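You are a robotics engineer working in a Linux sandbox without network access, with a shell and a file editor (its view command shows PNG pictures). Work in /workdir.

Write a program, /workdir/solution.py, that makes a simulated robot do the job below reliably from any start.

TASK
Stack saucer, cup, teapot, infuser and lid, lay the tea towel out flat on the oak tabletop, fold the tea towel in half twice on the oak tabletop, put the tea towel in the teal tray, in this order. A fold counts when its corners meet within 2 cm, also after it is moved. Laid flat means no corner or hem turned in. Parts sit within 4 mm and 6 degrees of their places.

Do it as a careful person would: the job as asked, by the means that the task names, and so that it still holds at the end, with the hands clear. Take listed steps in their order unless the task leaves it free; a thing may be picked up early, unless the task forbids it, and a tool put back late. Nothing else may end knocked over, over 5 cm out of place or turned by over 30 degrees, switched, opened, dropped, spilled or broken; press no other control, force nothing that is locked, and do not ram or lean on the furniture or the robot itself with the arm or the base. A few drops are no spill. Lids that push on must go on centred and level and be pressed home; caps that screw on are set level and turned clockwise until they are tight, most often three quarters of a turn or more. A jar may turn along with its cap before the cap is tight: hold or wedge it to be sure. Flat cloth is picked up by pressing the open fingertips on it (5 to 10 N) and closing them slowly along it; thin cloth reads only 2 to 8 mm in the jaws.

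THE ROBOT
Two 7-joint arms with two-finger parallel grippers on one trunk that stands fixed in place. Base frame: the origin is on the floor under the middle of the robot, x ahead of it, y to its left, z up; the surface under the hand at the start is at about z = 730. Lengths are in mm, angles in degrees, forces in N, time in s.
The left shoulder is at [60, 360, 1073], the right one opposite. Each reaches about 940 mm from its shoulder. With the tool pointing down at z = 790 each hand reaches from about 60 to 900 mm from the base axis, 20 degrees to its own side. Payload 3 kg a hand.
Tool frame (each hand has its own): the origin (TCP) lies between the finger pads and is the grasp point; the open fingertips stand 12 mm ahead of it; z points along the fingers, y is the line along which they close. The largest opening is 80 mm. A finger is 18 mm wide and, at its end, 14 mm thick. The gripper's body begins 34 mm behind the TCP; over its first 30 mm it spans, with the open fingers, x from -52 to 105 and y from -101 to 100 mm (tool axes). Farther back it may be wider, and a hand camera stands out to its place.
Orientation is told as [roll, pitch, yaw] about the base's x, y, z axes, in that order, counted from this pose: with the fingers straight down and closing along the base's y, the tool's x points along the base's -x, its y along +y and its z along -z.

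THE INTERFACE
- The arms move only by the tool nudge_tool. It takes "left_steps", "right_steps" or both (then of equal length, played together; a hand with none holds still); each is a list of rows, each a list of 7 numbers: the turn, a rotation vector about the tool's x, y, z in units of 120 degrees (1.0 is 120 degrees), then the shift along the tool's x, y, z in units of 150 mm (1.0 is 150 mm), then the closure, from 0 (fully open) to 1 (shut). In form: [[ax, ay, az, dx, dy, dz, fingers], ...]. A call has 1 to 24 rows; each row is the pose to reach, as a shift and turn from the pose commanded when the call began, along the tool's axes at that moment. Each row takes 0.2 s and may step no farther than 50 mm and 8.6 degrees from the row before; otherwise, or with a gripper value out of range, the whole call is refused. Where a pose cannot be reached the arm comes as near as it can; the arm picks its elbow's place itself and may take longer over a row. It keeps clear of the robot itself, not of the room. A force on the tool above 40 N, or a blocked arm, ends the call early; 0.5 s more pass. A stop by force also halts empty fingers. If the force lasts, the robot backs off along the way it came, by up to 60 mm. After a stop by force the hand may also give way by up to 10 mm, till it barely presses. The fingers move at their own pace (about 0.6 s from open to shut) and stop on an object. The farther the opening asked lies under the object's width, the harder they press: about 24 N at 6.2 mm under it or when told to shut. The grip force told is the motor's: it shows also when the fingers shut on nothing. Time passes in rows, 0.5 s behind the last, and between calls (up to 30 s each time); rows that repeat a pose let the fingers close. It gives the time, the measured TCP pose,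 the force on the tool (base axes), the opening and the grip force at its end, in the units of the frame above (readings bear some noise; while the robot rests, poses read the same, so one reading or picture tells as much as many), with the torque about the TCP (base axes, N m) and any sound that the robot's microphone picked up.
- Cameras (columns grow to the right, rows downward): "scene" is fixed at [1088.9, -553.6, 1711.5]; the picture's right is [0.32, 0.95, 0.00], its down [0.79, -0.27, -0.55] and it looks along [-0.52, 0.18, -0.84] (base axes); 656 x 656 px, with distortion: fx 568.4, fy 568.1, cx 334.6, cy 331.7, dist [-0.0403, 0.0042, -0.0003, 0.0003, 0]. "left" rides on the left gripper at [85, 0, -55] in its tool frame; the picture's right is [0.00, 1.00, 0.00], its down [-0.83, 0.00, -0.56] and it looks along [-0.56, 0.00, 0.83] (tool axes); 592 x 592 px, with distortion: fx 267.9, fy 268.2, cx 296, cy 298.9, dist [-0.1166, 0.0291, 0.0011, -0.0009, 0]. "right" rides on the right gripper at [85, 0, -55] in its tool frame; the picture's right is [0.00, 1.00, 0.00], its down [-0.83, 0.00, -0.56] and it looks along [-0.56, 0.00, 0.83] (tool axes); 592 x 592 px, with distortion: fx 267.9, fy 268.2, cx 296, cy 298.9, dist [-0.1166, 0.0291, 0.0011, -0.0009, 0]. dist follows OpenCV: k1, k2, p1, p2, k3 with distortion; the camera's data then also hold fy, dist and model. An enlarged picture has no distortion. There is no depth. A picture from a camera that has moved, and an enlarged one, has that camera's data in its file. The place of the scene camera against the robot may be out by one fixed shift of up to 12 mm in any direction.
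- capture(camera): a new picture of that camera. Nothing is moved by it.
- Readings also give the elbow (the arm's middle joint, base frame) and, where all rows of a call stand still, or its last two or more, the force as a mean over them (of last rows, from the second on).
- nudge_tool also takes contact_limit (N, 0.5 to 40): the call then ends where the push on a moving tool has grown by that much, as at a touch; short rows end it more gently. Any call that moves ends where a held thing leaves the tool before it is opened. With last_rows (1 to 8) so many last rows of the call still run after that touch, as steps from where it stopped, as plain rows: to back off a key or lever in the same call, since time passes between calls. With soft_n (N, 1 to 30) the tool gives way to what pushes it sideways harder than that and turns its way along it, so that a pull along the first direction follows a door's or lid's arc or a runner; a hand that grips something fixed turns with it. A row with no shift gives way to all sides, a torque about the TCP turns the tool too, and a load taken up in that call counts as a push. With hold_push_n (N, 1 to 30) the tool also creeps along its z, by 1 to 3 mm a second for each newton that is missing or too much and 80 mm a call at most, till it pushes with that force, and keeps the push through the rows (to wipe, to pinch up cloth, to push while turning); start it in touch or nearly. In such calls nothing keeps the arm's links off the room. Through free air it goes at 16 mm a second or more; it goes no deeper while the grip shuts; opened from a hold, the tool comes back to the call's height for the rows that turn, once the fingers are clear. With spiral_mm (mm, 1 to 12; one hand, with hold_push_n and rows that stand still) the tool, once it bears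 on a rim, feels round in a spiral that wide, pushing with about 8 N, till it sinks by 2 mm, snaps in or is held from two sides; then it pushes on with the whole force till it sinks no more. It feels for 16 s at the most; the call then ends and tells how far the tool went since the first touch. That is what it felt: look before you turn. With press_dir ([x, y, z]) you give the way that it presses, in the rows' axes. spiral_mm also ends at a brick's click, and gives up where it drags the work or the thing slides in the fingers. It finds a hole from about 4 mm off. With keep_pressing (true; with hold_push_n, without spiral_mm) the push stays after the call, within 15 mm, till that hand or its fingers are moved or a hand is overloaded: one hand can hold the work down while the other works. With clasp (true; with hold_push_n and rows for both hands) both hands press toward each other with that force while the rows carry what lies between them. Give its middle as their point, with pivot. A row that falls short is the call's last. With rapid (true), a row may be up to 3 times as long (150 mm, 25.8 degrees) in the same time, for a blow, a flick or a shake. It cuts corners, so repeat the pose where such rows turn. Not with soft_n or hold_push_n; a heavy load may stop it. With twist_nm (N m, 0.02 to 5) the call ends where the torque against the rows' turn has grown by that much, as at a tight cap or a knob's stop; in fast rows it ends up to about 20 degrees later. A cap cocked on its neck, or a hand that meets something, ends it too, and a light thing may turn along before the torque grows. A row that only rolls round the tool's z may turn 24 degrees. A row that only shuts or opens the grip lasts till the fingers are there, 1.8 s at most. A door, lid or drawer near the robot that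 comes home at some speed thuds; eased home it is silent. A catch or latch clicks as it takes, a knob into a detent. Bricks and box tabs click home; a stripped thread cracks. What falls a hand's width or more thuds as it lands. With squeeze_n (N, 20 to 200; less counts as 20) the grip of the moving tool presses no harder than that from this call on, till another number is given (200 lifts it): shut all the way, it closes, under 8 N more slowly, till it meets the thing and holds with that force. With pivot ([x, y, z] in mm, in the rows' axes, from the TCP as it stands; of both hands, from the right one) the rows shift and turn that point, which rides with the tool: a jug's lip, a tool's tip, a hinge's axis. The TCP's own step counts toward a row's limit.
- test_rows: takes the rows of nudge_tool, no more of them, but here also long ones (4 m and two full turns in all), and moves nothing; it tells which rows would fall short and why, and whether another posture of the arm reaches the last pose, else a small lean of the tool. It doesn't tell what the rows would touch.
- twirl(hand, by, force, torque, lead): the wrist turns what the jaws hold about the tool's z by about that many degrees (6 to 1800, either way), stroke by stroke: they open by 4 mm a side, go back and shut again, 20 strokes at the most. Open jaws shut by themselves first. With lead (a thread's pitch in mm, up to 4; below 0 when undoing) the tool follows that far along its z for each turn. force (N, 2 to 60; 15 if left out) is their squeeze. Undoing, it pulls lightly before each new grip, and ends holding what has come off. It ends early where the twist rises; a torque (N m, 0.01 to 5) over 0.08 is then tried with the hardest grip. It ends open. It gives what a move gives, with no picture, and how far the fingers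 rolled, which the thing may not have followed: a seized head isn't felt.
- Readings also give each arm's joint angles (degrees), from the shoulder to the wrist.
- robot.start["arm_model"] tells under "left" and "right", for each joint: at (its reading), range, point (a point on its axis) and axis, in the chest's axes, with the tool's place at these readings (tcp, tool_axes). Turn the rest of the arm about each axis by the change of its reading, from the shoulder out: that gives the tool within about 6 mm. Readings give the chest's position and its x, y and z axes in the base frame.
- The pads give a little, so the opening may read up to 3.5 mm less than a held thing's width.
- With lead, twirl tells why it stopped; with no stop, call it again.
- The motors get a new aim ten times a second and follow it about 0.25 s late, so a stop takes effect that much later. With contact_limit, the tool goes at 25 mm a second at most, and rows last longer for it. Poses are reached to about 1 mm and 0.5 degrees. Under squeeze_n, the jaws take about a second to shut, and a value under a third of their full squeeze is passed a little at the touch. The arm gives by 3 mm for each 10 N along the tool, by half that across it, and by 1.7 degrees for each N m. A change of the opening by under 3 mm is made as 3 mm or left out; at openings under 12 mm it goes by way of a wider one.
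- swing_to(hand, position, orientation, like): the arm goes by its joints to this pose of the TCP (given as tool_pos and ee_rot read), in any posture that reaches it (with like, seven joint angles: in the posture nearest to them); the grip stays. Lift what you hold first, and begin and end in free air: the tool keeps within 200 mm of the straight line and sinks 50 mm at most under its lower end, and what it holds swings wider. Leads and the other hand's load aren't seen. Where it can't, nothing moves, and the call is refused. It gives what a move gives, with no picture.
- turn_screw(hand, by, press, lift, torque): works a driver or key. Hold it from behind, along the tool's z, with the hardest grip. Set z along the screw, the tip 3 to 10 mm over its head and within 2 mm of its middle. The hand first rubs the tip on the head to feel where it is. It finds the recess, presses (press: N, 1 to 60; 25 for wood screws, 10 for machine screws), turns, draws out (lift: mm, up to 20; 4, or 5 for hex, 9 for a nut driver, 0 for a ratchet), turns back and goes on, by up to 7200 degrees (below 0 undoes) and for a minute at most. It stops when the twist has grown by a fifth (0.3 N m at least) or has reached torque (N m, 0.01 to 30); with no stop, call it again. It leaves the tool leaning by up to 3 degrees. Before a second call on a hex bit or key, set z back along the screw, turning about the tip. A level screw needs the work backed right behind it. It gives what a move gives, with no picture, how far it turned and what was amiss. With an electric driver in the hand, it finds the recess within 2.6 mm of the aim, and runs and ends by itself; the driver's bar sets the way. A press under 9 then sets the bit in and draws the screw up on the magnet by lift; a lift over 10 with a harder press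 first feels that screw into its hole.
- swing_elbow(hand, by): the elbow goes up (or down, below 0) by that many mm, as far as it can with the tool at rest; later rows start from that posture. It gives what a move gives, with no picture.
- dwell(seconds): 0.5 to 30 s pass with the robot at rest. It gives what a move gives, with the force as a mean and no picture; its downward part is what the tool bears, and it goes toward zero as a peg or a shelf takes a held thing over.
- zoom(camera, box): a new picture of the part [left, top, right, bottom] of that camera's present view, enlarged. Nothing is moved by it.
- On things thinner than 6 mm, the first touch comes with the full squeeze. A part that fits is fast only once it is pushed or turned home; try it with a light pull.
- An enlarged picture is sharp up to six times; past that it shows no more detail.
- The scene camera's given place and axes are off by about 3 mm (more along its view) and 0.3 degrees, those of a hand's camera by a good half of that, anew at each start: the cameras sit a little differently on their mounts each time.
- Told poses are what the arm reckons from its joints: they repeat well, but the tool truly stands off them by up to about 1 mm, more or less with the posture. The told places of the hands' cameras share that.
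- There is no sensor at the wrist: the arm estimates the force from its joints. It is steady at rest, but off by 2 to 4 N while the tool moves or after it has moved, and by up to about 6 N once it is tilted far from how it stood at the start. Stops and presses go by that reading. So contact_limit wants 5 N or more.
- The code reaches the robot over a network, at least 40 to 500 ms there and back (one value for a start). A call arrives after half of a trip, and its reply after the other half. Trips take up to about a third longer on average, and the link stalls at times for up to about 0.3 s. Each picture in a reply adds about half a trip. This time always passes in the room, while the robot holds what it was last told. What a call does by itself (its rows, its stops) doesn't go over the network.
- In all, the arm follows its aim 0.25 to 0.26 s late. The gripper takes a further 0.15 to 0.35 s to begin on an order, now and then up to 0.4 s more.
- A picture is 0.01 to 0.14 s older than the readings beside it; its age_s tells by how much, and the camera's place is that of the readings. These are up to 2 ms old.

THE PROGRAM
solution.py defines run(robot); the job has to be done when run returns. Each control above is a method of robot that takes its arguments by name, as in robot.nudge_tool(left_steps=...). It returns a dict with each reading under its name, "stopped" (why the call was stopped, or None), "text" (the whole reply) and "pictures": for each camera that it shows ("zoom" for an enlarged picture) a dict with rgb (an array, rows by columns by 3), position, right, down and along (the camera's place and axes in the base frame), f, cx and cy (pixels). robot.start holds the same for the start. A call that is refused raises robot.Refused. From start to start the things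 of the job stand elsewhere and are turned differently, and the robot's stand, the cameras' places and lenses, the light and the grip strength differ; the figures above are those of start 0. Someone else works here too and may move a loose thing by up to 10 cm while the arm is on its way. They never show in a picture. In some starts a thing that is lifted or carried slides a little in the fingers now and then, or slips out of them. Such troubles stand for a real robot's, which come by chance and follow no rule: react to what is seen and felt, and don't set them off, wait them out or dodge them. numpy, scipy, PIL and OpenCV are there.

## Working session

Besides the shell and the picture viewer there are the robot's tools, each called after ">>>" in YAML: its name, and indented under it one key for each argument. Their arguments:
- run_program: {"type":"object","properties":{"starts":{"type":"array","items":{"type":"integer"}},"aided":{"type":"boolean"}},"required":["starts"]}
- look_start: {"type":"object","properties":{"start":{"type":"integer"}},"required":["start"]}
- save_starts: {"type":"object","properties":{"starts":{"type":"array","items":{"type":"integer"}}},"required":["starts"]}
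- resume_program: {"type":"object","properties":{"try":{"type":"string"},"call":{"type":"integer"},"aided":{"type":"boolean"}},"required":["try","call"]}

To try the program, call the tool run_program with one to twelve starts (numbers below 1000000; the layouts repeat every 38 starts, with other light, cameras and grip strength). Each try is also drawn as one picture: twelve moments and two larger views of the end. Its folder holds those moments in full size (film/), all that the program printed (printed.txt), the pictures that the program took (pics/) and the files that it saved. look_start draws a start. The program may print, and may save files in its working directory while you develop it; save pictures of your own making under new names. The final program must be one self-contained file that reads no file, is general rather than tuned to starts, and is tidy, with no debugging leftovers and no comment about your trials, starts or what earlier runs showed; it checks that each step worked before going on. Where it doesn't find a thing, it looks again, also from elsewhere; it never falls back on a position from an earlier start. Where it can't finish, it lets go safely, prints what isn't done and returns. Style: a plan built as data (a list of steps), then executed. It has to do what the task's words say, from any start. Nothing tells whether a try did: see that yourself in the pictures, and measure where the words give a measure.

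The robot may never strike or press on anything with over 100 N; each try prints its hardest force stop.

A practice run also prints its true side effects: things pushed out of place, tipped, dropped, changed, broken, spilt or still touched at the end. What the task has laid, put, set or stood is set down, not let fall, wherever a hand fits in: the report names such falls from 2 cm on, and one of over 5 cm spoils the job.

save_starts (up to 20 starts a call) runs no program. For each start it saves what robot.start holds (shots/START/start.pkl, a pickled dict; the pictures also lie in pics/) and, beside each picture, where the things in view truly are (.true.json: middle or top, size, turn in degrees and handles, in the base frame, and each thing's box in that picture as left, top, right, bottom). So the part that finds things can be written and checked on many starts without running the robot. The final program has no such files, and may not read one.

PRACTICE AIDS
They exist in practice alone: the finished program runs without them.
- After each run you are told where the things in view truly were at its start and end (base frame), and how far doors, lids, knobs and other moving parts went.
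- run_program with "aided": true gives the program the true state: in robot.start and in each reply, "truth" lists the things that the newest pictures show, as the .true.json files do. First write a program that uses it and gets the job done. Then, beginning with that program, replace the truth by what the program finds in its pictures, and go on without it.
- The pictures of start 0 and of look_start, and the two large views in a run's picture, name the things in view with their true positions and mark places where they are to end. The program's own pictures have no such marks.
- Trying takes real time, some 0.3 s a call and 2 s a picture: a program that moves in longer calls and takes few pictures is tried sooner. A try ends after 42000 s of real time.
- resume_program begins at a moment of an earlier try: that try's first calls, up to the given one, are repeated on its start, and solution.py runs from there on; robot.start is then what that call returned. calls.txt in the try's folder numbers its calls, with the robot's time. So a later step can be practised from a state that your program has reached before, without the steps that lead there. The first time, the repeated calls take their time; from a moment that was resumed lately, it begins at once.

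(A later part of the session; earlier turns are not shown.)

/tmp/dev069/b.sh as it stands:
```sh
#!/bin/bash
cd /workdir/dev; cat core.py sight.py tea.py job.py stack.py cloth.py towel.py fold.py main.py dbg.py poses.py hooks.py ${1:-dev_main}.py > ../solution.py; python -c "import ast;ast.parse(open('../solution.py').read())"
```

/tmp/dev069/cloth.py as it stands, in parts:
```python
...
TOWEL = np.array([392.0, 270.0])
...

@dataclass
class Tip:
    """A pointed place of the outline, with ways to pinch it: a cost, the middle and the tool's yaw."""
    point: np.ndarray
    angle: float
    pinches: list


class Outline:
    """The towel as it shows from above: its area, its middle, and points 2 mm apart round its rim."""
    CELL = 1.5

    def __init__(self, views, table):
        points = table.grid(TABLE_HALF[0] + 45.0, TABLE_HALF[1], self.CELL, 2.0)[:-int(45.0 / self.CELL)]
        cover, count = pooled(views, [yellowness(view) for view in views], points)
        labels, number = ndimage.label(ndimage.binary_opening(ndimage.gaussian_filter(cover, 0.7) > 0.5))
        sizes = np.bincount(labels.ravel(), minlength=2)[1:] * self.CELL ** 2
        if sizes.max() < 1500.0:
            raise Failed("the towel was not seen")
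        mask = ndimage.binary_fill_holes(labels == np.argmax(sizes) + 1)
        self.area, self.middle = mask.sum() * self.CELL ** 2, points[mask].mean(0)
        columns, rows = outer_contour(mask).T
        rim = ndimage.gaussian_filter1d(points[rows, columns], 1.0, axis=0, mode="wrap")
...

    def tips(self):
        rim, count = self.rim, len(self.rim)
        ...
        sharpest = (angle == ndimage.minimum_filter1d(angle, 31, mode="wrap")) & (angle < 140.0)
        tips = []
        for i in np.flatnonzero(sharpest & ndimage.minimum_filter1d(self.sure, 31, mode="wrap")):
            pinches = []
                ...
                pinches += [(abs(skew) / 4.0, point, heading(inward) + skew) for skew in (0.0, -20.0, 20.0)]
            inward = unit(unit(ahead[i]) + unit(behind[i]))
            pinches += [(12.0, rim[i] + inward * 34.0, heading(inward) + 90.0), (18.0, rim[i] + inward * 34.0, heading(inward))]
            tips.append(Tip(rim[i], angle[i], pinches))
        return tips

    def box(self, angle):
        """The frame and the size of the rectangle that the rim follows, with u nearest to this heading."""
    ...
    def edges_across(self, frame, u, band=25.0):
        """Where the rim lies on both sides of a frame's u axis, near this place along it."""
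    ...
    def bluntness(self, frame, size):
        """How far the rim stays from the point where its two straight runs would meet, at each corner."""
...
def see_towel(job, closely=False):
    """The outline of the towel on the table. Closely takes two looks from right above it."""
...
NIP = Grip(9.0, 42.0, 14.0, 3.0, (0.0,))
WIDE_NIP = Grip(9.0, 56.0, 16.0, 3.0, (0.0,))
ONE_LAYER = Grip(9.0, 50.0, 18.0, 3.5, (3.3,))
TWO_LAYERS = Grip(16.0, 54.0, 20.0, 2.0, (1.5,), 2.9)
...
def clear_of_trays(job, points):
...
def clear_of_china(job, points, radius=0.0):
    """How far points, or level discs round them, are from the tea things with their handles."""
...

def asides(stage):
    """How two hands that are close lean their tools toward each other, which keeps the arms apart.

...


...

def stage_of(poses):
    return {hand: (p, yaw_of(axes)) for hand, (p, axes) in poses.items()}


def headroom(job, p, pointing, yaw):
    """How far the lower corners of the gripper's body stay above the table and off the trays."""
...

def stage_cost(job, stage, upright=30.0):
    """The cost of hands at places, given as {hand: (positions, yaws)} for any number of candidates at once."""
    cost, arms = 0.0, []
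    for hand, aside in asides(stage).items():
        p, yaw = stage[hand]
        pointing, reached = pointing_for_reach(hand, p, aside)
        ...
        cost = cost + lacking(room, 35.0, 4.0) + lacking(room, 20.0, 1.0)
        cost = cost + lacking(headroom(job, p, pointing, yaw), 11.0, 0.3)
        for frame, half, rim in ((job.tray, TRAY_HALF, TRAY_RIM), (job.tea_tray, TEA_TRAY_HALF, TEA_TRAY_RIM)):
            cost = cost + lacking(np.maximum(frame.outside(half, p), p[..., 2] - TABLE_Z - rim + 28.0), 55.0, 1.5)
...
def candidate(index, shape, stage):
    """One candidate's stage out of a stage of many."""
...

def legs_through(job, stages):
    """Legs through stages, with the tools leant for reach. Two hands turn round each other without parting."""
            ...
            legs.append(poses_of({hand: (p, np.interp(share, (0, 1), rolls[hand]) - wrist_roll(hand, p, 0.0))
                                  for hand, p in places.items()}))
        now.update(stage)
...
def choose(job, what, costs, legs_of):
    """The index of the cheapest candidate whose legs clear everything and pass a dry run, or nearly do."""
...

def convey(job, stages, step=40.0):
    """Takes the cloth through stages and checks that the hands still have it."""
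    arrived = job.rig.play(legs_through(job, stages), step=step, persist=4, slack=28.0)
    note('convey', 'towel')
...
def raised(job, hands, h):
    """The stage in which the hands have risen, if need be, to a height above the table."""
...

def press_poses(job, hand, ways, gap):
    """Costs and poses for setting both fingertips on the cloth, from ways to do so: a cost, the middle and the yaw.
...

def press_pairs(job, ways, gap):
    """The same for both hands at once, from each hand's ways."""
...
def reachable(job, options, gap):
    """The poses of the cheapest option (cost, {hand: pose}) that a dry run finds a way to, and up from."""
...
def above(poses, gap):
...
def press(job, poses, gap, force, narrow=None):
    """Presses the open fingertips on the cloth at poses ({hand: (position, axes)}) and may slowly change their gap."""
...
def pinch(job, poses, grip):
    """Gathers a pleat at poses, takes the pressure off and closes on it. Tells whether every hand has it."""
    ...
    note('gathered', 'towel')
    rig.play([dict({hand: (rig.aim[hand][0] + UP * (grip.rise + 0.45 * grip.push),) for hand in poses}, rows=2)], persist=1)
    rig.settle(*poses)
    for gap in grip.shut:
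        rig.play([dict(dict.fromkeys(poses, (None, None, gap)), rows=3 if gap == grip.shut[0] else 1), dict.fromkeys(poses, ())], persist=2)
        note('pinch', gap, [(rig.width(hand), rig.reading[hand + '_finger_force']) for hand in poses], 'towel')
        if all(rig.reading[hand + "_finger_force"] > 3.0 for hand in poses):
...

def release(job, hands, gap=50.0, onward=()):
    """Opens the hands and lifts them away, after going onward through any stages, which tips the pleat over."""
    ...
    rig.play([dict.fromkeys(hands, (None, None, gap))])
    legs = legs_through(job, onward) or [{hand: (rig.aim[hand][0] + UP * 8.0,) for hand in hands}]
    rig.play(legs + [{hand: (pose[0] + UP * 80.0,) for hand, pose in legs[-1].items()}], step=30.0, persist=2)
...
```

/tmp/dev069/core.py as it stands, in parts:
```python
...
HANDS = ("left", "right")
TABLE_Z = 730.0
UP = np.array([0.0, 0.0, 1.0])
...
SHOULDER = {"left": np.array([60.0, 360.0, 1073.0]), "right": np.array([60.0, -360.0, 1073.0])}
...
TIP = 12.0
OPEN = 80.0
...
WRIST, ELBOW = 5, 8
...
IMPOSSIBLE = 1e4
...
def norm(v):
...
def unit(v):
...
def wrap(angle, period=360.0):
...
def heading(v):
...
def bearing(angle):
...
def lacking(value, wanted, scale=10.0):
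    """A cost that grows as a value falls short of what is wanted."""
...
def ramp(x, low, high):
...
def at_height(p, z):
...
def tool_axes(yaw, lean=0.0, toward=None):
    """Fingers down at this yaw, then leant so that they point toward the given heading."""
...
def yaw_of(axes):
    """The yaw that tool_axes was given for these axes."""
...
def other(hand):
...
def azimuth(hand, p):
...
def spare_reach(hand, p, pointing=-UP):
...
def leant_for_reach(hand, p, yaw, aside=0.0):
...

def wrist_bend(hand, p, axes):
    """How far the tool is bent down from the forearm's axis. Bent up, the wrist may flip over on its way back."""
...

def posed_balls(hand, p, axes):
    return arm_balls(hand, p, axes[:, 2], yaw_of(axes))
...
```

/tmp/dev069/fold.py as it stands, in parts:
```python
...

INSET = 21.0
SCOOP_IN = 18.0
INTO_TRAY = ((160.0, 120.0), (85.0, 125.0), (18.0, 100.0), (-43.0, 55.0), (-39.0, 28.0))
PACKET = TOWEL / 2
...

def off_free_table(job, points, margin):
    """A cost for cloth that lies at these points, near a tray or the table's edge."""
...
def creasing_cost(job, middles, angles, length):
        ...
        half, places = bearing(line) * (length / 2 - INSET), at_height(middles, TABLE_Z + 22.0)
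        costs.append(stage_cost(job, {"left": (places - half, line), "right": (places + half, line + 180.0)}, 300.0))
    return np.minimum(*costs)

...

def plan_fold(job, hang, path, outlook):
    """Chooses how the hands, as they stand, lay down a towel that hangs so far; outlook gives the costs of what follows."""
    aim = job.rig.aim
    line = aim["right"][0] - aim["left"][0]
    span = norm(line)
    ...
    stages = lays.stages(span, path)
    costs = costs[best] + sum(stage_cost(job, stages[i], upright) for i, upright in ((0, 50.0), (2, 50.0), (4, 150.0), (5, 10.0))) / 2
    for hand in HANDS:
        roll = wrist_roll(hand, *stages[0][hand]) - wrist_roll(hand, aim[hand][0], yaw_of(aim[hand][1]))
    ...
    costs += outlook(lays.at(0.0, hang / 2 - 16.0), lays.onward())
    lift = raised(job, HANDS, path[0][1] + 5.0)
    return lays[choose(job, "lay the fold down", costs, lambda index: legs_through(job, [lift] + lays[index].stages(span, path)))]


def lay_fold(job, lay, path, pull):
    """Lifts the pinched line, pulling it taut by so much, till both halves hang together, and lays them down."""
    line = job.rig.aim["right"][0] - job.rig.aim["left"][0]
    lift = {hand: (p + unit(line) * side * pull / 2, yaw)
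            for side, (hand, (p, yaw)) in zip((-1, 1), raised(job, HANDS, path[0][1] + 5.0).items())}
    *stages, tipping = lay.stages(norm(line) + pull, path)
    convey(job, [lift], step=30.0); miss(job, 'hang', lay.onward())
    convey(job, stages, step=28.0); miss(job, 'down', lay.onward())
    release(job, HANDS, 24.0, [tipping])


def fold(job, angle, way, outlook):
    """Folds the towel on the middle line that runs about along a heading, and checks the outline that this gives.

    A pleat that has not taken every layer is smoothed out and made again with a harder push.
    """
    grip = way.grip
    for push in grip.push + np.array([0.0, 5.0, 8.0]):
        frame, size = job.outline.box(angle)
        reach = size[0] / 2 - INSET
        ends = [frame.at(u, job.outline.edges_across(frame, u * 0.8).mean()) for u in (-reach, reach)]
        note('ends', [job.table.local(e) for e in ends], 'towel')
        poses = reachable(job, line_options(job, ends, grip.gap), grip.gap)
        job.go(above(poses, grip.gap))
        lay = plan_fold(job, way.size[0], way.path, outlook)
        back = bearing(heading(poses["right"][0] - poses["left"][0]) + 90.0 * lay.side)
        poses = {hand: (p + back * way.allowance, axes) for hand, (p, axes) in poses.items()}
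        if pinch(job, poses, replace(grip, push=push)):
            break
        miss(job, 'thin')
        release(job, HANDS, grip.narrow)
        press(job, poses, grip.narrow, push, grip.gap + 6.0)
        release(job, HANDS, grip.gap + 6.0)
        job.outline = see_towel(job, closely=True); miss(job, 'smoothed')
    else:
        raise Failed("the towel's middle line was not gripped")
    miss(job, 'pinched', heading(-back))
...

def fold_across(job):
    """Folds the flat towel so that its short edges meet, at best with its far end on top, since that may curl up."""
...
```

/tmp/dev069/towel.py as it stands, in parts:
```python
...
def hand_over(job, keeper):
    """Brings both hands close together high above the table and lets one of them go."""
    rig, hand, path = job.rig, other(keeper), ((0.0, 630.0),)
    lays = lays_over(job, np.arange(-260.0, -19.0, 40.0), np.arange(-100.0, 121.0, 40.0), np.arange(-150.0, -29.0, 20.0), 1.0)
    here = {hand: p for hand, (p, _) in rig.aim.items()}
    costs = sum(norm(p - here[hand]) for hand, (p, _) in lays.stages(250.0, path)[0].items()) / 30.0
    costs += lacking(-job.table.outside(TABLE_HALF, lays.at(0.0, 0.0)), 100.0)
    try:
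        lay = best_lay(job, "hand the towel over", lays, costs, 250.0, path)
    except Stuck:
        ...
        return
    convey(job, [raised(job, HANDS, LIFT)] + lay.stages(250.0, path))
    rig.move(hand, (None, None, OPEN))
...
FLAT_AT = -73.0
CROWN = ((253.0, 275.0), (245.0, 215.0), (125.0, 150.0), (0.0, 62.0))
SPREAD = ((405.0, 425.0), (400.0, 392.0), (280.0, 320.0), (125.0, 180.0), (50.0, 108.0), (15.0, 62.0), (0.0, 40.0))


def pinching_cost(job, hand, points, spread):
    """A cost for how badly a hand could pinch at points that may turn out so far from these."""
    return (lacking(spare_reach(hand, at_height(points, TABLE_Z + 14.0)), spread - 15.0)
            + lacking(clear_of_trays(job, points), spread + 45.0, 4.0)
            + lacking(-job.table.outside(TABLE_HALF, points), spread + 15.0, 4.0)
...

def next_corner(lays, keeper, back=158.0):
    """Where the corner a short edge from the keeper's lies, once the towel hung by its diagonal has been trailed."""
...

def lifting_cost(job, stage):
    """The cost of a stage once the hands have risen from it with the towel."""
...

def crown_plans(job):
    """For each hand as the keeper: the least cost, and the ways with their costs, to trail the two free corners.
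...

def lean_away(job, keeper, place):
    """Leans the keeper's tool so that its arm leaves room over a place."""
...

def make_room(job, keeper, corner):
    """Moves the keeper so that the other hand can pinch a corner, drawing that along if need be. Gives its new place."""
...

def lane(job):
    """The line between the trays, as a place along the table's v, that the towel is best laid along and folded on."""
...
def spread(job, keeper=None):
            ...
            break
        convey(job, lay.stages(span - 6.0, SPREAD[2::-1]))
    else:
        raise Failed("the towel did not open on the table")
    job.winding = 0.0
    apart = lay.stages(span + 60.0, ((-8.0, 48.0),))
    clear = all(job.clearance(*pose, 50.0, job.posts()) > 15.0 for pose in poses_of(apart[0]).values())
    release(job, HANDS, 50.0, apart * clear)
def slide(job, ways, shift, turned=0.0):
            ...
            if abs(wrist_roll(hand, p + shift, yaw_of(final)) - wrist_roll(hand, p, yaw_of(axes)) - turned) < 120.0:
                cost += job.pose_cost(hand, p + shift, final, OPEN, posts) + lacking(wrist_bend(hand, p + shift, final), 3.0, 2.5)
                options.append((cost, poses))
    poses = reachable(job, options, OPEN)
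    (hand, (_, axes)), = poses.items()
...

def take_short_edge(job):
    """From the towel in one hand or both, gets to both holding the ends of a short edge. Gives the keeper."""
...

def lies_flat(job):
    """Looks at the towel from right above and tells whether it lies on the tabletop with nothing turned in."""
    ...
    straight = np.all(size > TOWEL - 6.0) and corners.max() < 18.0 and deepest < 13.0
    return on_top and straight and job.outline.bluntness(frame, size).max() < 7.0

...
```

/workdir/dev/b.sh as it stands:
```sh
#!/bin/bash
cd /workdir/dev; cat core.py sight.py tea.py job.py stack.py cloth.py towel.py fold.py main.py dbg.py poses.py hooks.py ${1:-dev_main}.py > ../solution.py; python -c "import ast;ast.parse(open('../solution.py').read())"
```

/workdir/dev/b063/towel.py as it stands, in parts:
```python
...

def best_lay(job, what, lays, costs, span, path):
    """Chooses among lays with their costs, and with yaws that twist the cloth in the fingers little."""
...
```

View /workdir/view/a.png

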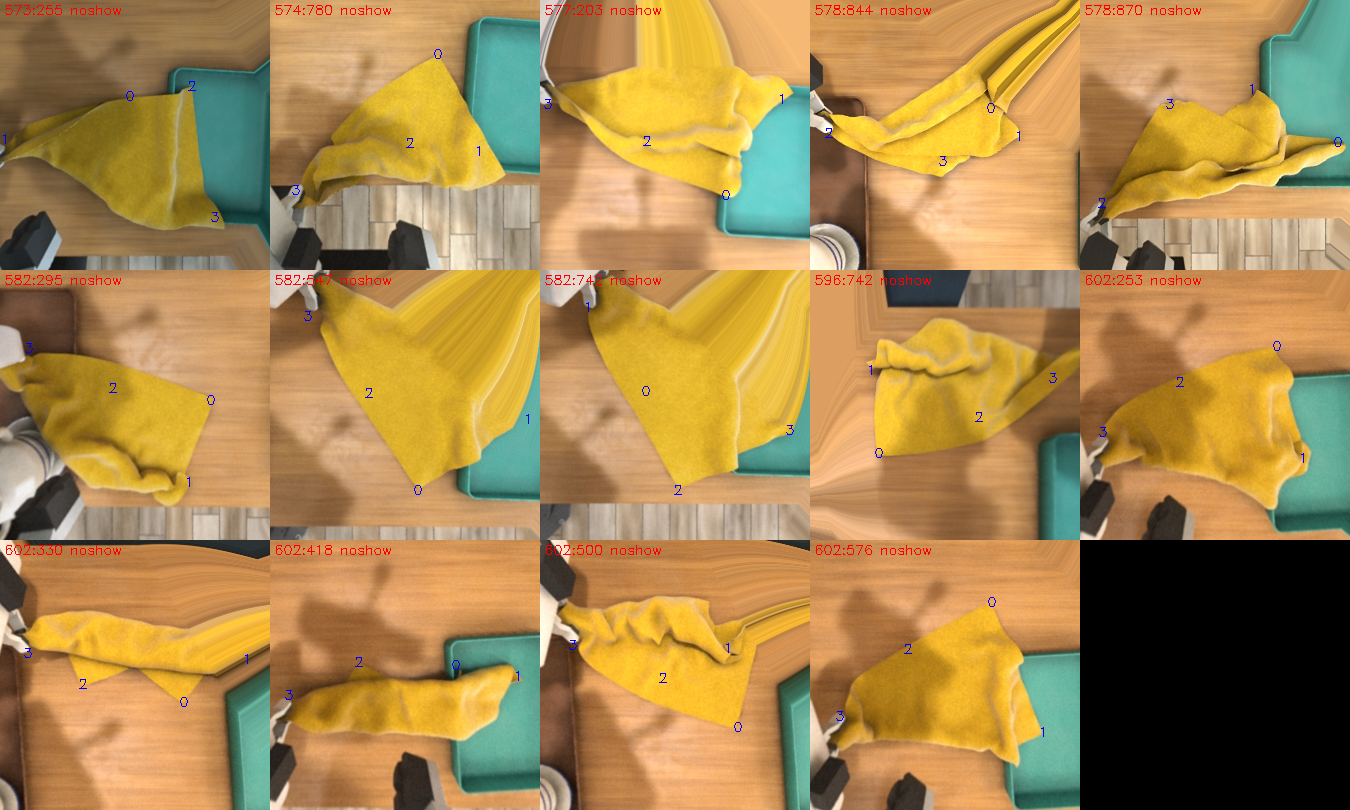

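```bash
cd /workdir; cat > /tmp/e1.py <<'EOF'
exec(open('/tmp/sub.py').read())
# ---- core: vectorised wrist bend
cut('core.py','def wrist_bend','def posed_balls','''def wrist_bend(hand, balls):
    """How far the tool is bent down from the forearm's axis. Bent up, the wrist may flip over on its way back."""
    outward = bearing(azimuth(hand, balls[..., 3, :]))
    forearm, tool = (np.degrees(np.arctan2(np.sum(v * outward, -1), -v[..., 2]))
                     for v in (balls[..., WRIST, :] - balls[..., ELBOW, :], balls[..., 3, :] - balls[..., 4, :]))
    return forearm - tool - 12.0


def chatter_cost(hand, p, pointing=-UP):
    """With its wrist close to the shoulder, an arm is folded up and chatters as it presses."""
    distance = norm((p - 207.0 * pointing - SHOULDER[hand])[..., :2])
    return 60.0 * ramp(485.0 - distance, 0.0, 40.0) + lacking(distance, 450.0, 6.0) + (distance < 375.0) * IMPOSSIBLE


''')
# ---- cloth
sub('cloth.py','''    """A pointed place of the outline, with ways to pinch it: a cost, the middle and the tool's yaw."""
    point: np.ndarray
    angle: float
    pinches: list
''','''    """A pointed place of the outline, with ways to pinch it (a cost, the middle and the tool's yaw).

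    free is its distance from the nearest notch, where another flap may begin to cover it.
    """
    point: np.ndarray
    angle: float
    pinches: list
    free: float = np.inf
''')
cut('cloth.py','    def tips(self):','        tips = []\n','''    def angles(self, reach):
        """The inner angle at each point of the rim, between chords over so many points, and the way that halves it."""
        ahead, behind = (unit(np.roll(self.rim, way * reach, 0) - self.rim) for way in (-1, 1))
        return (heading(behind) - heading(ahead)) % 360.0, unit(ahead + behind)

    def tips(self):
        rim, count, (angle, halving), (bend, _) = self.rim, len(self.rim), self.angles(18), self.angles(9)
        sharpest = (angle == ndimage.minimum_filter1d(angle, 31, mode="wrap")) & (angle < 140.0)
        notches = rim[(bend == ndimage.maximum_filter1d(bend, 21, mode="wrap")) & (bend > 205.0)]
''')
sub('cloth.py','''            inward = unit(unit(ahead[i]) + unit(behind[i]))
            pinches += [(12.0, rim[i] + inward * 34.0, heading(inward) + 90.0), (18.0, rim[i] + inward * 34.0, heading(inward))]
            tips.append(Tip(rim[i], angle[i], pinches))
''','''            pinches += [(cost, rim[i] + halving[i] * 34.0, heading(halving[i]) + skew) for cost, skew in ((12.0, 90.0), (18.0, 0.0))]
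            tips.append(Tip(rim[i], angle[i], pinches, norm(notches - rim[i]).min(initial=np.inf)))
''')
cut('cloth.py','def asides(stage)','def stage_of','''def asides(stage, tilt):
    """How two hands that are close lean their tools toward each other, which keeps the arms apart.

    Hands that stand back to back, with their cameras outward, need little of that. A tilt turns both tools about the
    line from the left hand to the right one, as far as the table leaves room.
    """
    if len(stage) == 1:
        return dict.fromkeys(stage, 0.0)
    line = at_height(stage["right"][0] - stage["left"][0], 0.0)
    inward = {"left": unit(line), "right": -unit(line)}
    backs = sum(ramp(np.sum(bearing(stage[hand][1]) * inward[hand], -1), 0.8, 0.95) for hand in HANDS)
    lean = 0.36 * ramp(304.0 - 62.0 * backs - norm(line), 0.0, 55.0)
    slope = np.tan(np.radians(tilt * ramp(stage["left"][0][..., 2] - TABLE_Z, -5.0, 60.0)))
    return {hand: inward[hand] * lean[..., None] + np.cross(UP, unit(line)) * slope[..., None] for hand in HANDS}


def poses_of(stage, tilt=0.0):
    return {hand: (stage[hand][0], leant_for_reach(hand, *stage[hand], aside)) for hand, aside in asides(stage, tilt).items()}


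''')
sub('cloth.py','def stage_cost(job, stage, upright=30.0):','def stage_cost(job, stage, upright=30.0, tilt=0.0):')
sub('cloth.py','''    for hand, aside in asides(stage).items():
        p, yaw = stage[hand]''','''    for hand, aside in asides(stage, tilt).items():
        p, yaw = stage[hand]''')
sub('cloth.py','''        cost = cost + lacking(headroom(job, p, pointing, yaw), 11.0, 0.3)
''','''        cost = cost + lacking(headroom(job, p, pointing, yaw), 11.0, 0.3) + lacking(wrist_bend(hand, arms[-1]), -4.0, 2.5)
''')
sub('cloth.py','def legs_through(job, stages):','def legs_through(job, stages, tilt=0.0):')
sub('cloth.py','''                                  for hand, p in places.items()}))''','''                                  for hand, p in places.items()}, tilt))''')
sub('cloth.py','def convey(job, stages, step=40.0):','def convey(job, stages, step=40.0, tilt=0.0):')
sub('cloth.py','job.rig.play(legs_through(job, stages), step=step, persist=4, slack=28.0)','job.rig.play(legs_through(job, stages, tilt), step=step, persist=4, slack=28.0)')
cut('cloth.py','def press_poses','def press_pairs','''def pressing_cost(job, hand, p, axes, gap, posts):
    """A cost for how badly a hand could press on the table in a pose."""
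    cost = job.pose_cost(hand, p, axes, gap, posts) + chatter_cost(hand, p, axes[:, 2])
    return cost + lacking(wrist_bend(hand, posed_balls(hand, p, axes)), 3.0, 2.5) if cost < IMPOSSIBLE else cost


def press_poses(job, hand, ways, gap):
    """Costs and poses for setting both fingertips on the cloth, from ways to do so: a cost, the middle and the yaw."""
    posts, options = job.posts(), []
    for (extra, point, yaw), half_turn, lean in product(ways, (0.0, 180.0), np.arange(-40.0, 41.0, 10.0)):
        axes = tool_axes(yaw + half_turn, lean)
        p = at_height(point, TABLE_Z + 2.0 - TIP * axes[2, 2] + 9.0 * abs(axes[2, 0]))
        cost = extra + pressing_cost(job, hand, p, axes, gap, posts) + abs(lean) + lacking(30.0, abs(lean), 2.0)
        if cost < IMPOSSIBLE:
            options.append((cost + job.turn_cost(hand, p, axes) / 4, {hand: (p, axes)}))
    return options


''')
sub('cloth.py','''    rig.play([dict({hand: (rig.aim[hand][0] + UP * (grip.rise + 0.45 * grip.push),) for hand in poses}, rows=2)], persist=1)
''','''    rig.settle(*poses)
    rises = {hand: grip.rise + 0.4 * np.clip(rig.force(hand)[2], 0.0, grip.push) for hand in poses}
    rig.play([dict({hand: (rig.aim[hand][0] + UP * rise,) for hand, rise in rises.items()}, rows=2)], persist=1)
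''')
sub('cloth.py','def release(job, hands, gap=50.0, onward=()):','def release(job, hands, gap=50.0, onward=(), tilt=0.0):')
sub('cloth.py','legs = legs_through(job, onward) or','legs = legs_through(job, onward, tilt) or')
# ---- towel
sub('towel.py','''    rig, hand, path = job.rig, other(keeper), ((0.0, 630.0),)
''','''    rig, hand, path = job.rig, other(keeper), ((0.0, 630.0),)
    span = np.clip(norm(rig.aim["left"][0] - rig.aim["right"][0]) - 10.0, 190.0, 250.0)
''')
sub('towel.py','lays.stages(250.0, path)[0].items()) / 30.0','lays.stages(span, path)[0].items()) / 30.0')
sub('towel.py','lays, costs, 250.0, path)','lays, costs, span, path)')
sub('towel.py','[raised(job, HANDS, LIFT)] + lay.stages(250.0, path))','[raised(job, HANDS, LIFT)] + lay.stages(span, path))')
sub('towel.py','''CROWN = ((253.0, 275.0), (245.0, 215.0), (125.0, 150.0), (0.0, 62.0))
''','')
sub('towel.py','''def pinching_cost(job, hand, points, spread):
    """A cost for how badly a hand could pinch at points that may turn out so far from these."""
    return (lacking(spare_reach(hand, at_height(points, TABLE_Z + 14.0)), spread - 15.0)
''','''@dataclass
class Trail:
    """How two hands trail the towel on the table: how far apart they are, and their way as distances back and heights.

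    hem gives how deep the cloth hangs at distances from the middle between them, and corner where the corner a
    short edge from a hand then lies, from that middle toward the hand and back.
    """
    span: float
    path: tuple
    hem: tuple
    corner: tuple


BY_DIAGONAL = Trail(450.0, ((253.0, 275.0), (245.0, 215.0), (125.0, 150.0), (0.0, 62.0)), ((109.0, 230.0), (222.0, 46.0)), (105.0, 158.0))
BY_LONG_EDGE = Trail(350.0, ((290.0, 310.0), (282.0, 245.0), (140.0, 165.0), (0.0, 62.0)), ((200.0, 230.0), (262.0, 0.0)), (180.0, 220.0))


def pinching_cost(job, hand, points, spread):
    """A cost for how badly a hand could pinch at points that may turn out so far from these."""
    return (lacking(spare_reach(hand, at_height(points, TABLE_Z + 14.0)), spread - 15.0)
            + lacking(norm((points - SHOULDER[hand])[..., :2]), spread + 420.0, 12.0)
''')
cut('towel.py','def next_corner','def lifting_cost','''def next_corner(lays, trail, keeper, back=None):
    """Where the corner a short edge from the keeper's lies, once the towel has been trailed."""
    return lays.at(trail.corner[0] * (1.0 if keeper == "right" else -1.0), back or trail.corner[1])


''')
cut('towel.py','def crown_plans','def lean_away','''def plan_trailing(job, trail, trusted):
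    """The hand that had best keep its corner, preferably a trusted one, and the ways with their costs to trail the towel.

    Which flap comes out on top changes with the keeper and with the way of trailing, so a choice that has failed is
    not made again at once.
    """
    grid = np.meshgrid(np.arange(-220.0, 161.0, 20.0), np.arange(-180.0, 141.0, 20.0), np.arange(-135.0, -44.0, 15.0), (1.0, -1.0))
    u, v, angle, side = (x.ravel() for x in grid)
    every = Lays(*job.table.at(u, v).T[:2], job.table.angle + angle, side, 0.0, 180.0)
    plans = []
    for keeper in HANDS:
        touchdown = next_corner(every, trail, keeper, trail.path[1][0] + 15.0)
        costs = lacking(np.minimum(-job.table.outside(TABLE_HALF, touchdown), clear_of_trays(job, touchdown)), 50.0, 4.0)
        costs += np.abs(angle + 90.0) / 10.0 + 60.0 * (keeper not in trusted)
        costs += 70.0 * (trail is BY_DIAGONAL and winding(keeper, side) == job.winding)
        for (back, h), along in product(trail.path, np.linspace(-230.0, 230.0, 9)):
            hem = every.at(along, back, h - min(h, np.interp(abs(along), *trail.hem)))
            costs += lacking(clear_of_china(job, hem), 45.0, 5.0)
        best = np.argsort(costs + pinching_cost(job, other(keeper), next_corner(every, trail, keeper), 40.0))[:900]
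        lays = every[best]
        stages = lays.stages(trail.span, trail.path)
        costs = costs[best] + edge_cost(job, keeper, *stages[-1][keeper], next_corner(lays, trail, keeper), 40.0)
        whole = costs + sum(stage_cost(job, stages[i]) for i in (0, 2, 3)) / 3
        best = np.argsort(whole)[:100]
        plans.append((whole.min(), keeper, lays[best], costs[best]))
    note('trail cost', [plan[0] for plan in plans], sorted(trusted), job.winding)
    return min(plans, key=lambda plan: plan[0])[1:]


def winding(keeper, side):
    return side if keeper == "left" else -side


def lay_trailing(job, trail, keeper, lays, costs):
    """Pulls the towel taut between the hands and trails what hangs below on the table. Gives the way it took."""
    lay = best_lay(job, "trail the towel", lays, costs, trail.span, trail.path)
    span = hang_taut(job, lay, trail.path, trail.span + 32.0) - 8.0
    note('crown' if trail is BY_DIAGONAL else 'longedge', 'held', keeper, lay.side)
    if span > DIAGONAL - 2.0:
        job.cornered = set(HANDS)
    convey(job, lay.stages(span, trail.path), step=30.0)
    return lay


''')
cut('towel.py','def make_room','def lane','''def make_room(job, keeper, corner, edge):
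    """Moves the keeper so that the other hand can pinch the corner an edge away, drawing that along if need be.

    Gives the corner's new place.
    """
    job.park(other(keeper))
    p, axes = job.rig.aim[keeper]
    places = Frame(p, 0.0).grid(180.0, 180.0, 20.0, 62.0)
    away = at_height(places - corner, 0.0)
    drawn = np.maximum(norm(away) - edge + 32.0, 0.0)
    corners = corner + unit(away) * drawn[..., None]
    stage = {keeper: (places, yaw_of(axes) + wrap(heading(away) - heading(p - corner)))}
    costs = edge_cost(job, keeper, *stage[keeper], corners, 20.0) + norm(places - p) / 8.0 + drawn / 5.0
    costs += lacking(norm(away), edge - 55.0) + lacking(norm(places - p), 70.0, 5.0)
    index = choose(job, "make room at the towel's corner", costs, lambda index: legs_through(job, [candidate(index, costs.shape, stage)]))
    convey(job, [candidate(index, costs.shape, stage)], step=25.0)
    return corners[index]


def free_corners(job, held, places):
    """The corners that lie free near places, given by the lengths of their edges to a held one: (cost, edge, tip)."""
    tips, found = Outline([job.look(np.mean(list(places.values()), 0), 370.0)], job.table).tips(), []
    note('tips', [job.table.local(x) for x in places.values()], [(job.table.local(tip.point)[:2].astype(int), int(tip.angle), int(min(tip.free, 999))) for tip in tips], 'towel')
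    for (edge, place), tip in product(places.items(), tips):
        off = norm(tip.point - place)
        if edge - 130.0 < norm(tip.point - held) < edge + 5.0 and off < 110.0 and abs(tip.angle - 95.0) < 28.0 and tip.free > 57.0:
            found.append((off / 5.0 + abs(tip.angle - 95.0) + lacking(tip.free, 85.0, 2.5) + (edge - TOWEL[1]) / 2.5, edge, tip))
    return sorted(found, key=lambda option: option[0])


def take_next_corner(job, keeper, places):
    """Lets the other hand go and pinches with it a corner next to the keeper's. Gives the length of that edge."""
    hand, grip, cramped = other(keeper), NIP, False
    for _ in range(4):
        lean_away(job, keeper, places[min(places)])
        release(job, [hand] if job.rig.gap[hand] < OPEN else [])
        held = at_height(job.rig.aim[keeper][0], TABLE_Z)
        corners, options = free_corners(job, held, places), []
        if not corners:
            raise Failed("the towel's next corner did not show")
        for doubt, edge, tip in corners:
            ways = across_line(tip.pinches, tip.point - held) * bool(clear_of_trays(job, tip.point) > 0.0)
            for cost, poses in press_poses(job, hand, ways, grip.gap):
                cost += lifting_cost(job, stage_of({keeper: job.rig.aim[keeper], **poses})) / 2
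                options += [(cost + doubt, poses)] * bool(cramped or cost < 110.0)
        try:
            poses = reachable(job, options, grip.gap)
        except Failed:
            _, edge, tip = corners[0]
            places, cramped = {edge: make_room(job, keeper, tip.point, edge)}, True
            continue
        _, edge, tip = min(corners, key=lambda corner: norm(corner[2].point - poses[hand][0]))
        if pinch(job, poses, grip):
            return edge
        places, grip = {edge: tip.point}, WIDE_NIP
    raise Failed("the towel's next corner was not gripped")


''')
sub('towel.py','''        convey(job, lay.stages(span - 6.0, SPREAD[2::-1]))
    else:
        raise Failed("the towel did not open on the table")
''','''        convey(job, lay.stages(span - 6.0, SPREAD[2::-1]))
        if width < 60.0:
            break
    if width <= TOWEL[1] - 35.0:
        raise Failed("the towel did not open on the table")
''')
sub('towel.py','''                cost += job.pose_cost(hand, p + shift, final, OPEN, posts) + lacking(wrist_bend(hand, p + shift, final), 3.0, 2.5)
                options.append((cost, poses))
''','''                options.append((cost + pressing_cost(job, hand, p + shift, final, OPEN, posts), poses))
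''')
cut('towel.py','def take_short_edge','def lies_flat','''def leave_diagonal(job, keeper, lays, costs):
    """From both hands on a diagonal, gets to a short edge, by way of a long one if the other corner lies covered.

    Gives the hand that still has a corner which was taken in the air, if any.
    """
    lay = lay_trailing(job, BY_DIAGONAL, keeper, lays, costs)
    job.winding = winding(keeper, lay.side)
    places = {edge: next_corner(lay, BY_DIAGONAL, hand) for edge, hand in zip(TOWEL, (other(keeper), keeper))}
    if take_next_corner(job, keeper, places) == TOWEL[1]:
        return keeper
    second, lays, costs = plan_trailing(job, BY_LONG_EDGE, {other(keeper)})
    lay = lay_trailing(job, BY_LONG_EDGE, second, lays, costs)
    take_next_corner(job, second, {TOWEL[1]: next_corner(lay, BY_LONG_EDGE, second)})
    return keeper if second == keeper else None


def take_short_edge(job):
    """From the towel in one hand or both, gets to both holding the ends of a short edge. Gives what leave_diagonal gives."""
    holder = max((hand for hand in HANDS if job.holds(hand)), key=lambda hand: hand in job.cornered)
    for count in range(4):
        taker = other(holder)
        if job.holds(taker):
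            hand_over(job, holder)
        else:
            release(job, [taker] * (job.rig.gap[taker] < OPEN), OPEN)
            job.park(taker)
        if job.rig.twisted(taker):
            job.park(taker)
        length, holder = take_lowest_corner(job, holder, (-70.0, 0.0, 70.0)[job.rounds % 3]), taker
        if length > 410.0 - 10.0 * count:
            keeper, lays, costs = plan_trailing(job, BY_DIAGONAL, job.cornered)
            if keeper in job.cornered or count:
                return leave_diagonal(job, keeper, lays, costs)
    raise Failed("the towel did not hang open")


def far_edge(job, outline):
    """The same for the far end of a towel that is nearly flat. Spread by that end, it is turned over."""
    frame, size = outline.box(job.table.angle)
    tips = []
    for side in (-1.0, 1.0):
        point = outline.rim[np.argmin(norm(outline.rim - frame.at(size[0] / 2, side * size[1] / 2)))]
        middle = point - frame.u * 30.0 - frame.v * side * 14.0
        tips.append(Tip(point, 90.0, [(abs(skew) / 3.0, middle, frame.angle + 90.0 + skew) for skew in np.arange(-40.0, 41.0, 20.0)]))
    nearly_flat = outline.area > 0.8 * TOWEL.prod() and size[0] > size[1] and norm(tips[0].point - tips[1].point) > 215.0
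    return [(0.0, *tips)] * bool(nearly_flat)


def take_far_edge(job):
    """Pinches the far corners of a towel that is nearly flat, after sliding it nearer if they are out of reach."""
    pairs = far_edge(job, job.outline)
    if not pairs or take_two(job, pairs):
        return bool(pairs)
    frame, size = job.outline.box(job.table.angle)
    point = frame.at(size[0] / 2 - 70.0, 0.0)
    u, v, _ = job.table.local(frame.centre)
    shift = job.table.at(FLAT_AT - 65.0, np.clip(0.0, v - 25.0, v + 25.0)) - frame.centre
    if u < FLAT_AT - 40.0:
        return False
    slide(job, [(0.0, point, frame.angle)], shift)
    job.towel = frame.centre + shift
    job.outline = see_towel(job)
    return take_two(job, far_edge(job, job.outline))


def open_out(job):
    """One round of getting a short edge into the hands and spreading the towel by it."""
    job.rounds, keeper = job.rounds + 1, None
    if len(job.free_hands()) < 2:
        keeper = take_short_edge(job)
    elif not (job.respread < 2 and take_far_edge(job) or job.respread == 0 and take_two(job, short_edges(job.outline))):
        job.respread = 0
        take_anywhere(job, job.outline)
        keeper = take_short_edge(job)
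    spread(job, keeper)
    draw_onto_table(job)


''')
sub('towel.py','bluntness(frame, size).max() < 7.0','bluntness(frame, size).max() < 13.0')
# ---- fold
sub('fold.py','INSET = 21.0\n','INSET = 21.0\nTILT = 35.0\n')
cut('fold.py','@dataclass\nclass Fold','def off_free_table','''@dataclass
class Fold:
    """How a fold is made: the grip and how far in from each end, the way down, the size that it gives, and the pull."""
    grip: Grip
    insets: tuple
    path: tuple
    size: np.ndarray
    pull: float


FIRST_FOLD = Fold(ONE_LAYER, (INSET, INSET), fold_path(194.0, 55.0), TOWEL / (2, 1) + 4.0, 0.0)
SECOND_FOLD = Fold(TWO_LAYERS, (INSET + 6.0, INSET - 4.0), fold_path(120.0, 85.0), PACKET[::-1] + 4.0, 3.0)


''')
sub('fold.py','''        costs.append(stage_cost(job, {"left": (places - half, line), "right": (places + half, line + 180.0)}, 300.0))
''','''        stage = {"left": (places - half, line), "right": (places + half, line + 180.0)}
        costs.append(stage_cost(job, stage, 300.0) + sum(chatter_cost(hand, p - half * side / 3) for side, (hand, (p, _)) in zip((1, -1), stage.items())))
''')
sub('fold.py','''def plan_fold(job, hang, path, outlook):
    """Chooses how the hands, as they stand, lay down a towel that hangs so far; outlook gives the costs of what follows."""
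    aim = job.rig.aim
''','''def plan_fold(job, hang, path, outlook, tilt):
    """Chooses how the hands, as they stand, lay down a towel that hangs so far; outlook gives the costs of what follows."""
    aim = job.rig.aim
''')
sub('fold.py','''sum(stage_cost(job, stages[i], upright) for i, upright in ((0, 50.0), (2, 50.0), (4, 150.0), (5, 10.0))) / 2
''','''sum(stage_cost(job, stages[i], upright, tilt * lays.side)
                              for i, upright in ((0, 50.0), (2, 400.0), (3, 100.0), (4, 150.0), (5, 10.0))) / 2
''')
cut('fold.py','''    lift = raised(job, HANDS, path[0][1] + 5.0)
''','def fold_across','''    lift = raised(job, HANDS, path[0][1] + 5.0)

    def legs_of(index):
        return legs_through(job, [lift]) + legs_through(job, lays[index].stages(span, path), tilt * lays[index].side)

    return lays[choose(job, "lay the fold down", costs, legs_of)], tilt


def lay_fold(job, lay, tilt, way):
    """Lifts the pinched line and pulls it taut, till both halves hang together, and lays them down.

    The half that comes to lie below takes the longer way round the bend at the table. Tools that are tilted toward
    the trailing cloth add a bend the other way, which evens that out.
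    """
    line = job.rig.aim["right"][0] - job.rig.aim["left"][0]
    lift = {hand: (p + unit(line) * side * way.pull / 2, yaw)
            for side, (hand, (p, yaw)) in zip((-1, 1), raised(job, HANDS, way.path[0][1] + 5.0).items())}
    *stages, tipping = lay.stages(norm(line) + way.pull, way.path)
    convey(job, [lift], step=30.0); miss(job, 'hang', lay.onward())
    convey(job, stages, 28.0, tilt * lay.side); miss(job, 'down', lay.onward())
    note('tilt', tilt, [np.degrees(np.arcsin(-axes[:, 2] @ bearing(lay.onward()))) for _, axes in poses_of(stages[2], tilt * lay.side).values()])
    release(job, HANDS, 24.0, [tipping], tilt * lay.side)


def fold(job, angle, way, outlook):
    """Folds the towel on the middle line that runs about along a heading, and checks the outline that this gives.

    A pleat that has not taken every layer is smoothed out and made again with a harder push.
    """
    grip = way.grip
    for push in grip.push + np.array([0.0, 3.0, 6.0]):
        frame, size = job.outline.box(angle)
        places = (size[0] / 2 - np.array(way.insets)) * (-1.0, 1.0)
        ends = [frame.at(u, job.outline.edges_across(frame, u * 0.8).mean()) for u in places]
        note('ends', [job.table.local(e) for e in ends], 'towel')
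        poses = reachable(job, line_options(job, ends, grip.gap), grip.gap)
        job.go(above(poses, grip.gap))
        try:
            lay, tilt = plan_fold(job, way.size[0], way.path, outlook, TILT)
        except Stuck:
            lay, tilt = plan_fold(job, way.size[0], way.path, outlook, TILT / 3)
        if pinch(job, poses, replace(grip, push=push)):
            break
        miss(job, 'thin')
        release(job, HANDS, grip.narrow)
        press(job, poses, grip.narrow, push, grip.gap + 6.0)
        release(job, HANDS, grip.gap + 6.0)
        job.outline = see_towel(job, closely=True); miss(job, 'smoothed')
    else:
        raise Failed("the towel's middle line was not gripped")
    miss(job, 'pinched', heading(poses["right"][0] - poses["left"][0]) - 90.0 * lay.side)
    job.crease = float(lay.onward())
    lay_fold(job, lay, tilt, way)
    job.towel = lay.at(0.0, way.size[0] / 2 - 16.0)
    job.outline = see_towel(job, closely=True)
    check_fold(job, way.size)


''')
EOF
python /tmp/e1.py; grep -n "wrist_bend\|CROWN\|crown_plans\|lay_crown" dev/{core,sight,tea,job,stack,cloth,towel,fold,main,e35}.py | cut -c1-170; cat dev/e35.py
```

```text
dev/core.py:158:def wrist_bend(hand, balls):
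dev/cloth.py:278:        cost = cost + lacking(headroom(job, p, pointing, yaw), 11.0, 0.3) + lacking(wrist_bend(hand, arms[-1]), -4.0, 2.5)
dev/cloth.py:349:    return cost + lacking(wrist_bend(hand, posed_balls(hand, p, axes)), 3.0, 2.5) if cost < IMPOSSIBLE else cost

# ---- kinematics only: the real arms with a pretend towel
import inspect as insp
RNG = np.random.default_rng(START); FAKE = {'state': 'heap'}
def frames(): return {f.function: f.frame.f_locals for f in insp.stack(0)}
def polygon():
    F, J = frames(), JOB[0]; TB = J.table
    def rect(fr, a, b): return fr.at(np.array([-a, a, a, -a]) / 2, np.array([-b, -b, b, b]) / 2)
    if 'take_next_corner' in F:
        f = F['take_next_corner']; tip = at_height(f['place'], 730) + np.r_[RNG.normal(0, 15, 2), 0]; p = at_height(f['held'], 730)
        return np.array([tip, p, tip + np.cross(UP, unit(p - tip)) * np.sign(np.cross(p - tip, TB.u)[2]) * 150])
    if 'draw_onto_table' in F: return rect(Frame(TB.at(-120, lane(J)), TB.angle), 340, 270)
    if 'lies_flat' in F:
        v = lane(J)
        if RNG.random() < 0.25: return TB.at([-271, 65, 125, 125, -271], v + np.array([-136, -136, -76, 136, 136]))
        return rect(Frame(TB.at(-75, v + RNG.normal(0, 8)), TB.angle + RNG.normal(0, 2)), 397, 273)
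    if 'fold_across' in F or 'bring_within_reach' in F: return rect(Frame(J.towel, J.crease), 199, 275)
    if 'fold_again' in F or 'board_tray' in F: return rect(Frame(J.towel, J.crease), 140, 198)
    if 'put_away' in F: return rect(tray_frame(J), 198, 140)
    return TB.at([-70, -105, -20, 80, -10], [30, -75, -40, 100, 70])
def pooled(views, images, points):
    poly = polygon()[:, :2].astype(np.float32); o = points[0, 0, :2]; A = np.linalg.inv(np.array([points[0, 1, :2] - o, points[1, 0, :2] - o]).T)
    m = np.zeros(points.shape[:2], np.uint8); cv2.fillPoly(m, [np.round((poly - o) @ A.T * 16).astype(np.int32)], 1, shift=4)
    return m.astype(np.float32), np.ones(m.shape)
def lowest_point(views, guess):
    F = frames(); top = JOB[0].rig.aim[F['take_lowest_corner']['holder']][0]
    L = 380 if F['take_short_edge']['count'] == 0 and RNG.random() < 0.6 else 450
    return top + np.r_[RNG.normal(0, 25, 2), -L], True
def scene_width(job, frame): return 270.0 if RNG.random() > 0.25 else 200.0
def stretch(job, longest):
    rig = job.rig; span = rig.aim["left"][0] - rig.aim["right"][0]; outward = unit(span) * ((460. if longest > 400 else 250.) - norm(span)) / 2
    rig.play([poses_of({hand: (rig.aim[hand][0] + outward * side, yaw_of(rig.aim[hand][1])) for hand, side in zip(HANDS, (1, -1))})], step=20.0)
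    return norm(rig.pose("left")[0] - rig.pose("right")[0])
def see_tray(job): job.look(job.tray.centre, 400.0)
def miss(*a): pass
def press(job, poses, gap, force, narrow=None):
    job.outline = None; job.go(above(poses, gap))
    job.rig.play([{hand: (p + UP * 2, None, narrow or gap) for hand, (p, _) in poses.items()}], step=20.)
    for hand, (p, _) in poses.items():
        if norm((p - SHOULDER[hand])[:2]) < 430: note('CLOSE', hand, norm((p - SHOULDER[hand])[:2]))
def slide_move(self, hand, *poses, **o):
    o.pop('hold_push_n', 0); o.pop('press_dir', 0); return self.play([{hand: pose} for pose in poses], **o)
_run = run
def run(robot):
    global PLAN, CAP
    view = View(robot.start['pictures']['left'], 80.)
    def prepare(job):
        setup(job); rig = job.rig
        c = np.array(truth(rig, 'tea towel')['centre'], float)
        poses = reachable(job, press_poses(job, 'right', [(0., c, y) for y in (0., 60., 120.)], 70.), 70.); p, axes = poses['right']
        job.go(above(poses, 70.)); rig.move('right', (p + UP * 8,), (None, None, 0.), (), step=15.)
        q = job.table.at(215., -150., 60.); rig.move('right', (p + UP * 260,), *rig.route('right', (p + UP * 260, axes), (q + UP * 200, leant_for_reach('right', q, yaw_of(axes)))), (q,), persist=4)
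        release(job, ['right'], OPEN); note('moved', 'towel')
        Rig.capture = lambda self, camera: view; Job.capture = lambda self, camera: view; Rig.move = slide_move
        _w = Rig.width; Rig.width = lambda self, hand: max(_w(self, hand), 3.5)
    PLAN = [Step('prepare', prepare, 1)] + [Step('nothing', lambda job: None, 1)] * 5 + PLAN[6:]; CAP = [11, 11]
    _run(robot)
```

```bash
cd /workdir; cat > /tmp/e2.py <<'EOF'
exec(open('/tmp/sub.py').read())
sub('cloth.py','''def legs_through(job, stages, tilt=0.0):
    """Legs through stages, with the tools leant for reach. Two hands turn round each other without parting."""
    now, legs = stage_of(job.rig.aim), []
    for stage in stages:
''','''def legs_through(job, stages, tilt=0.0):
    """Legs through stages, with the tools leant for reach. Two hands turn round each other without parting.

    A tilt sets in on the way from the first stage to the second.
    """
    now, legs = stage_of(job.rig.aim), []
    for count, stage in enumerate(stages):
''')
sub('cloth.py','for hand, p in places.items()}, tilt))','for hand, p in places.items()}, tilt * ramp(count + share, 1.0, 2.0)))')
sub('cloth.py','def release(job, hands, gap=50.0, onward=(), tilt=0.0):','def release(job, hands, gap=50.0, onward=()):')
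sub('cloth.py','legs = legs_through(job, onward, tilt) or','legs = legs_through(job, onward) or')
cut('fold.py','''
    def legs_of(index):
        return legs_through(job, [lift]) +''','def lay_fold','''    return lays[choose(job, "lay the fold down", costs,
                       lambda index: legs_through(job, [lift] + lays[index].stages(span, path), tilt * lays[index].side))], tilt


''')
sub('fold.py','''    convey(job, [lift], step=30.0); miss(job, 'hang', lay.onward())
    convey(job, stages, 28.0, tilt * lay.side); miss(job, 'down', lay.onward())
''','''    convey(job, [lift] + stages, 28.0, tilt * lay.side); miss(job, 'down', lay.onward())
''')
sub('fold.py','release(job, HANDS, 24.0, [tipping], tilt * lay.side)','release(job, HANDS, 24.0, [tipping])')
cut('towel.py','def take_far_edge','def open_out','''def take_far_edge(job):
    """Pinches the far corners of a towel that is nearly flat, after sliding it nearer if they are out of reach."""
    pairs, (frame, _) = far_edge(job, job.outline), job.outline.box(job.table.angle)
    if take_two(job, pairs):
        return True
    u, v, _ = job.table.local(frame.centre)
    if not pairs or u < FLAT_AT - 40.0:
        return False
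    job.towel = job.table.at(FLAT_AT - 65.0, np.clip(0.0, v - 25.0, v + 25.0))
    slide(job, [(x / 5.0, frame.at(x - 100.0, 0.0), frame.angle) for x in (0.0, 50.0, 100.0)], job.towel - frame.centre)
    job.outline = see_towel(job)
    return take_two(job, far_edge(job, job.outline))


''')
EOF
python /tmp/e2.py; sed -i "s/ hang+%.0f//; s/,cur\['hang'\],/,/" /tmp/fo.py; bash dev/b.sh; cd /tmp; time python /workdir/dev/mock.py 3 2>&1 | tail -5 | cut -c1-200
cat > /tmp/fe.py <<'EOF'
exec(open('/tmp/off.py').read())
import time
def outline(job,u,v):
    o=Outline.__new__(Outline); C=job.table.at(u+np.array([-198,198,198,-198]),v+np.array([-136,-136,136,136]),2.)
    o.rim=np.vstack([np.linspace(C[i],C[(i+1)%4],int(norm(C[i]-C[(i+1)%4])/2),endpoint=False) for i in range(4)]); o.middle=C.mean(0); o.area=396*272.; return o
def best(job,options,gap):
    options=sorted(options,key=lambda o:o[0])
    print('   n',len(options),[ (int(c),[(h[0],int(yaw_of(a)-job.table.angle),int(np.degrees(np.arccos(-a[2,2]*.99999)))) for h,(p,a) in ps.items()]) for c,ps in options[:2]]); raise Failed('x')
G['reachable']=best
for n in (0,4,32,1,26,2,12,7):
    job=mk(n); v=lane(job); print(n,'lane',v)
    for u,vv in ((FLAT_AT,v),(FLAT_AT-65,np.clip(0,v-25,v+25))):
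        t=time.time(); take_two(job,far_edge(job,outline(job,u,vv)))
print(time.time()-t)
EOF
python /tmp/fe.py
```

```text
Not done: lay the tea towel out flat
Not done: fold the tea towel in half
Not done: fold the tea towel in half again
Not done: put the tea towel in the teal tray
3 state heap sim s 276 calls 161 cpu 15
0 lane -48.0
   n 0 []
   n 0 []
4 lane -28.0
   n 0 []
   n 0 []
32 lane -48.0
   n 358 [(70, [('l', -230, 30), ('r', 90, 10)]), (71, [('l', -230, 30), ('r', 90, 0)])]
   n 222 [(53, [('l', -230, 0), ('r', 90, 0)]), (53, [('l', -230, 10), ('r', 90, 10)])]
1 lane -52.0
   n 30 [(162, [('l', 90, 40), ('r', 90, 0)]), (163, [('l', 90, 40), ('r', 90, 10)])]
   n 444 [(25, [('l', 70, 0), ('r', 90, 10)]), (27, [('l', 70, 0), ('r', 90, 0)])]
26 lane -48.0
   n 1623 [(15, [('l', -90, 0), ('r', 90, 10)]), (15, [('l', -90, 0), ('r', 90, 0)])]
   n 618 [(32, [('l', 70, 0), ('r', 90, 10)]), (34, [('l', 70, 0), ('r', 90, 0)])]
2 lane -48.0
   n 0 []
   n 252 [(52, [('l', -250, 0), ('r', -250, 10)]), (54, [('l', -250, 0), ('r', -250, 20)])]
12 lane -48.0
   n 0 []
   n 29 [(103, [('l', -230, 0), ('r', -230, 30)]), (115, [('l', -230, 10), ('r', -230, 30)])]
7 lane -48.0
   n 1341 [(15, [('l', -90, 0), ('r', 90, 10)]), (16, [('l', -90, 0), ('r', 90, 0)])]
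   n 523 [(23, [('l', 70, 0), ('r', 90, 10)]), (26, [('l', 70, 0), ('r', 90, 0)])]
0.2309103012084961
real	0m15.927s
user	0m19.182s
sys	0m0.689s
```

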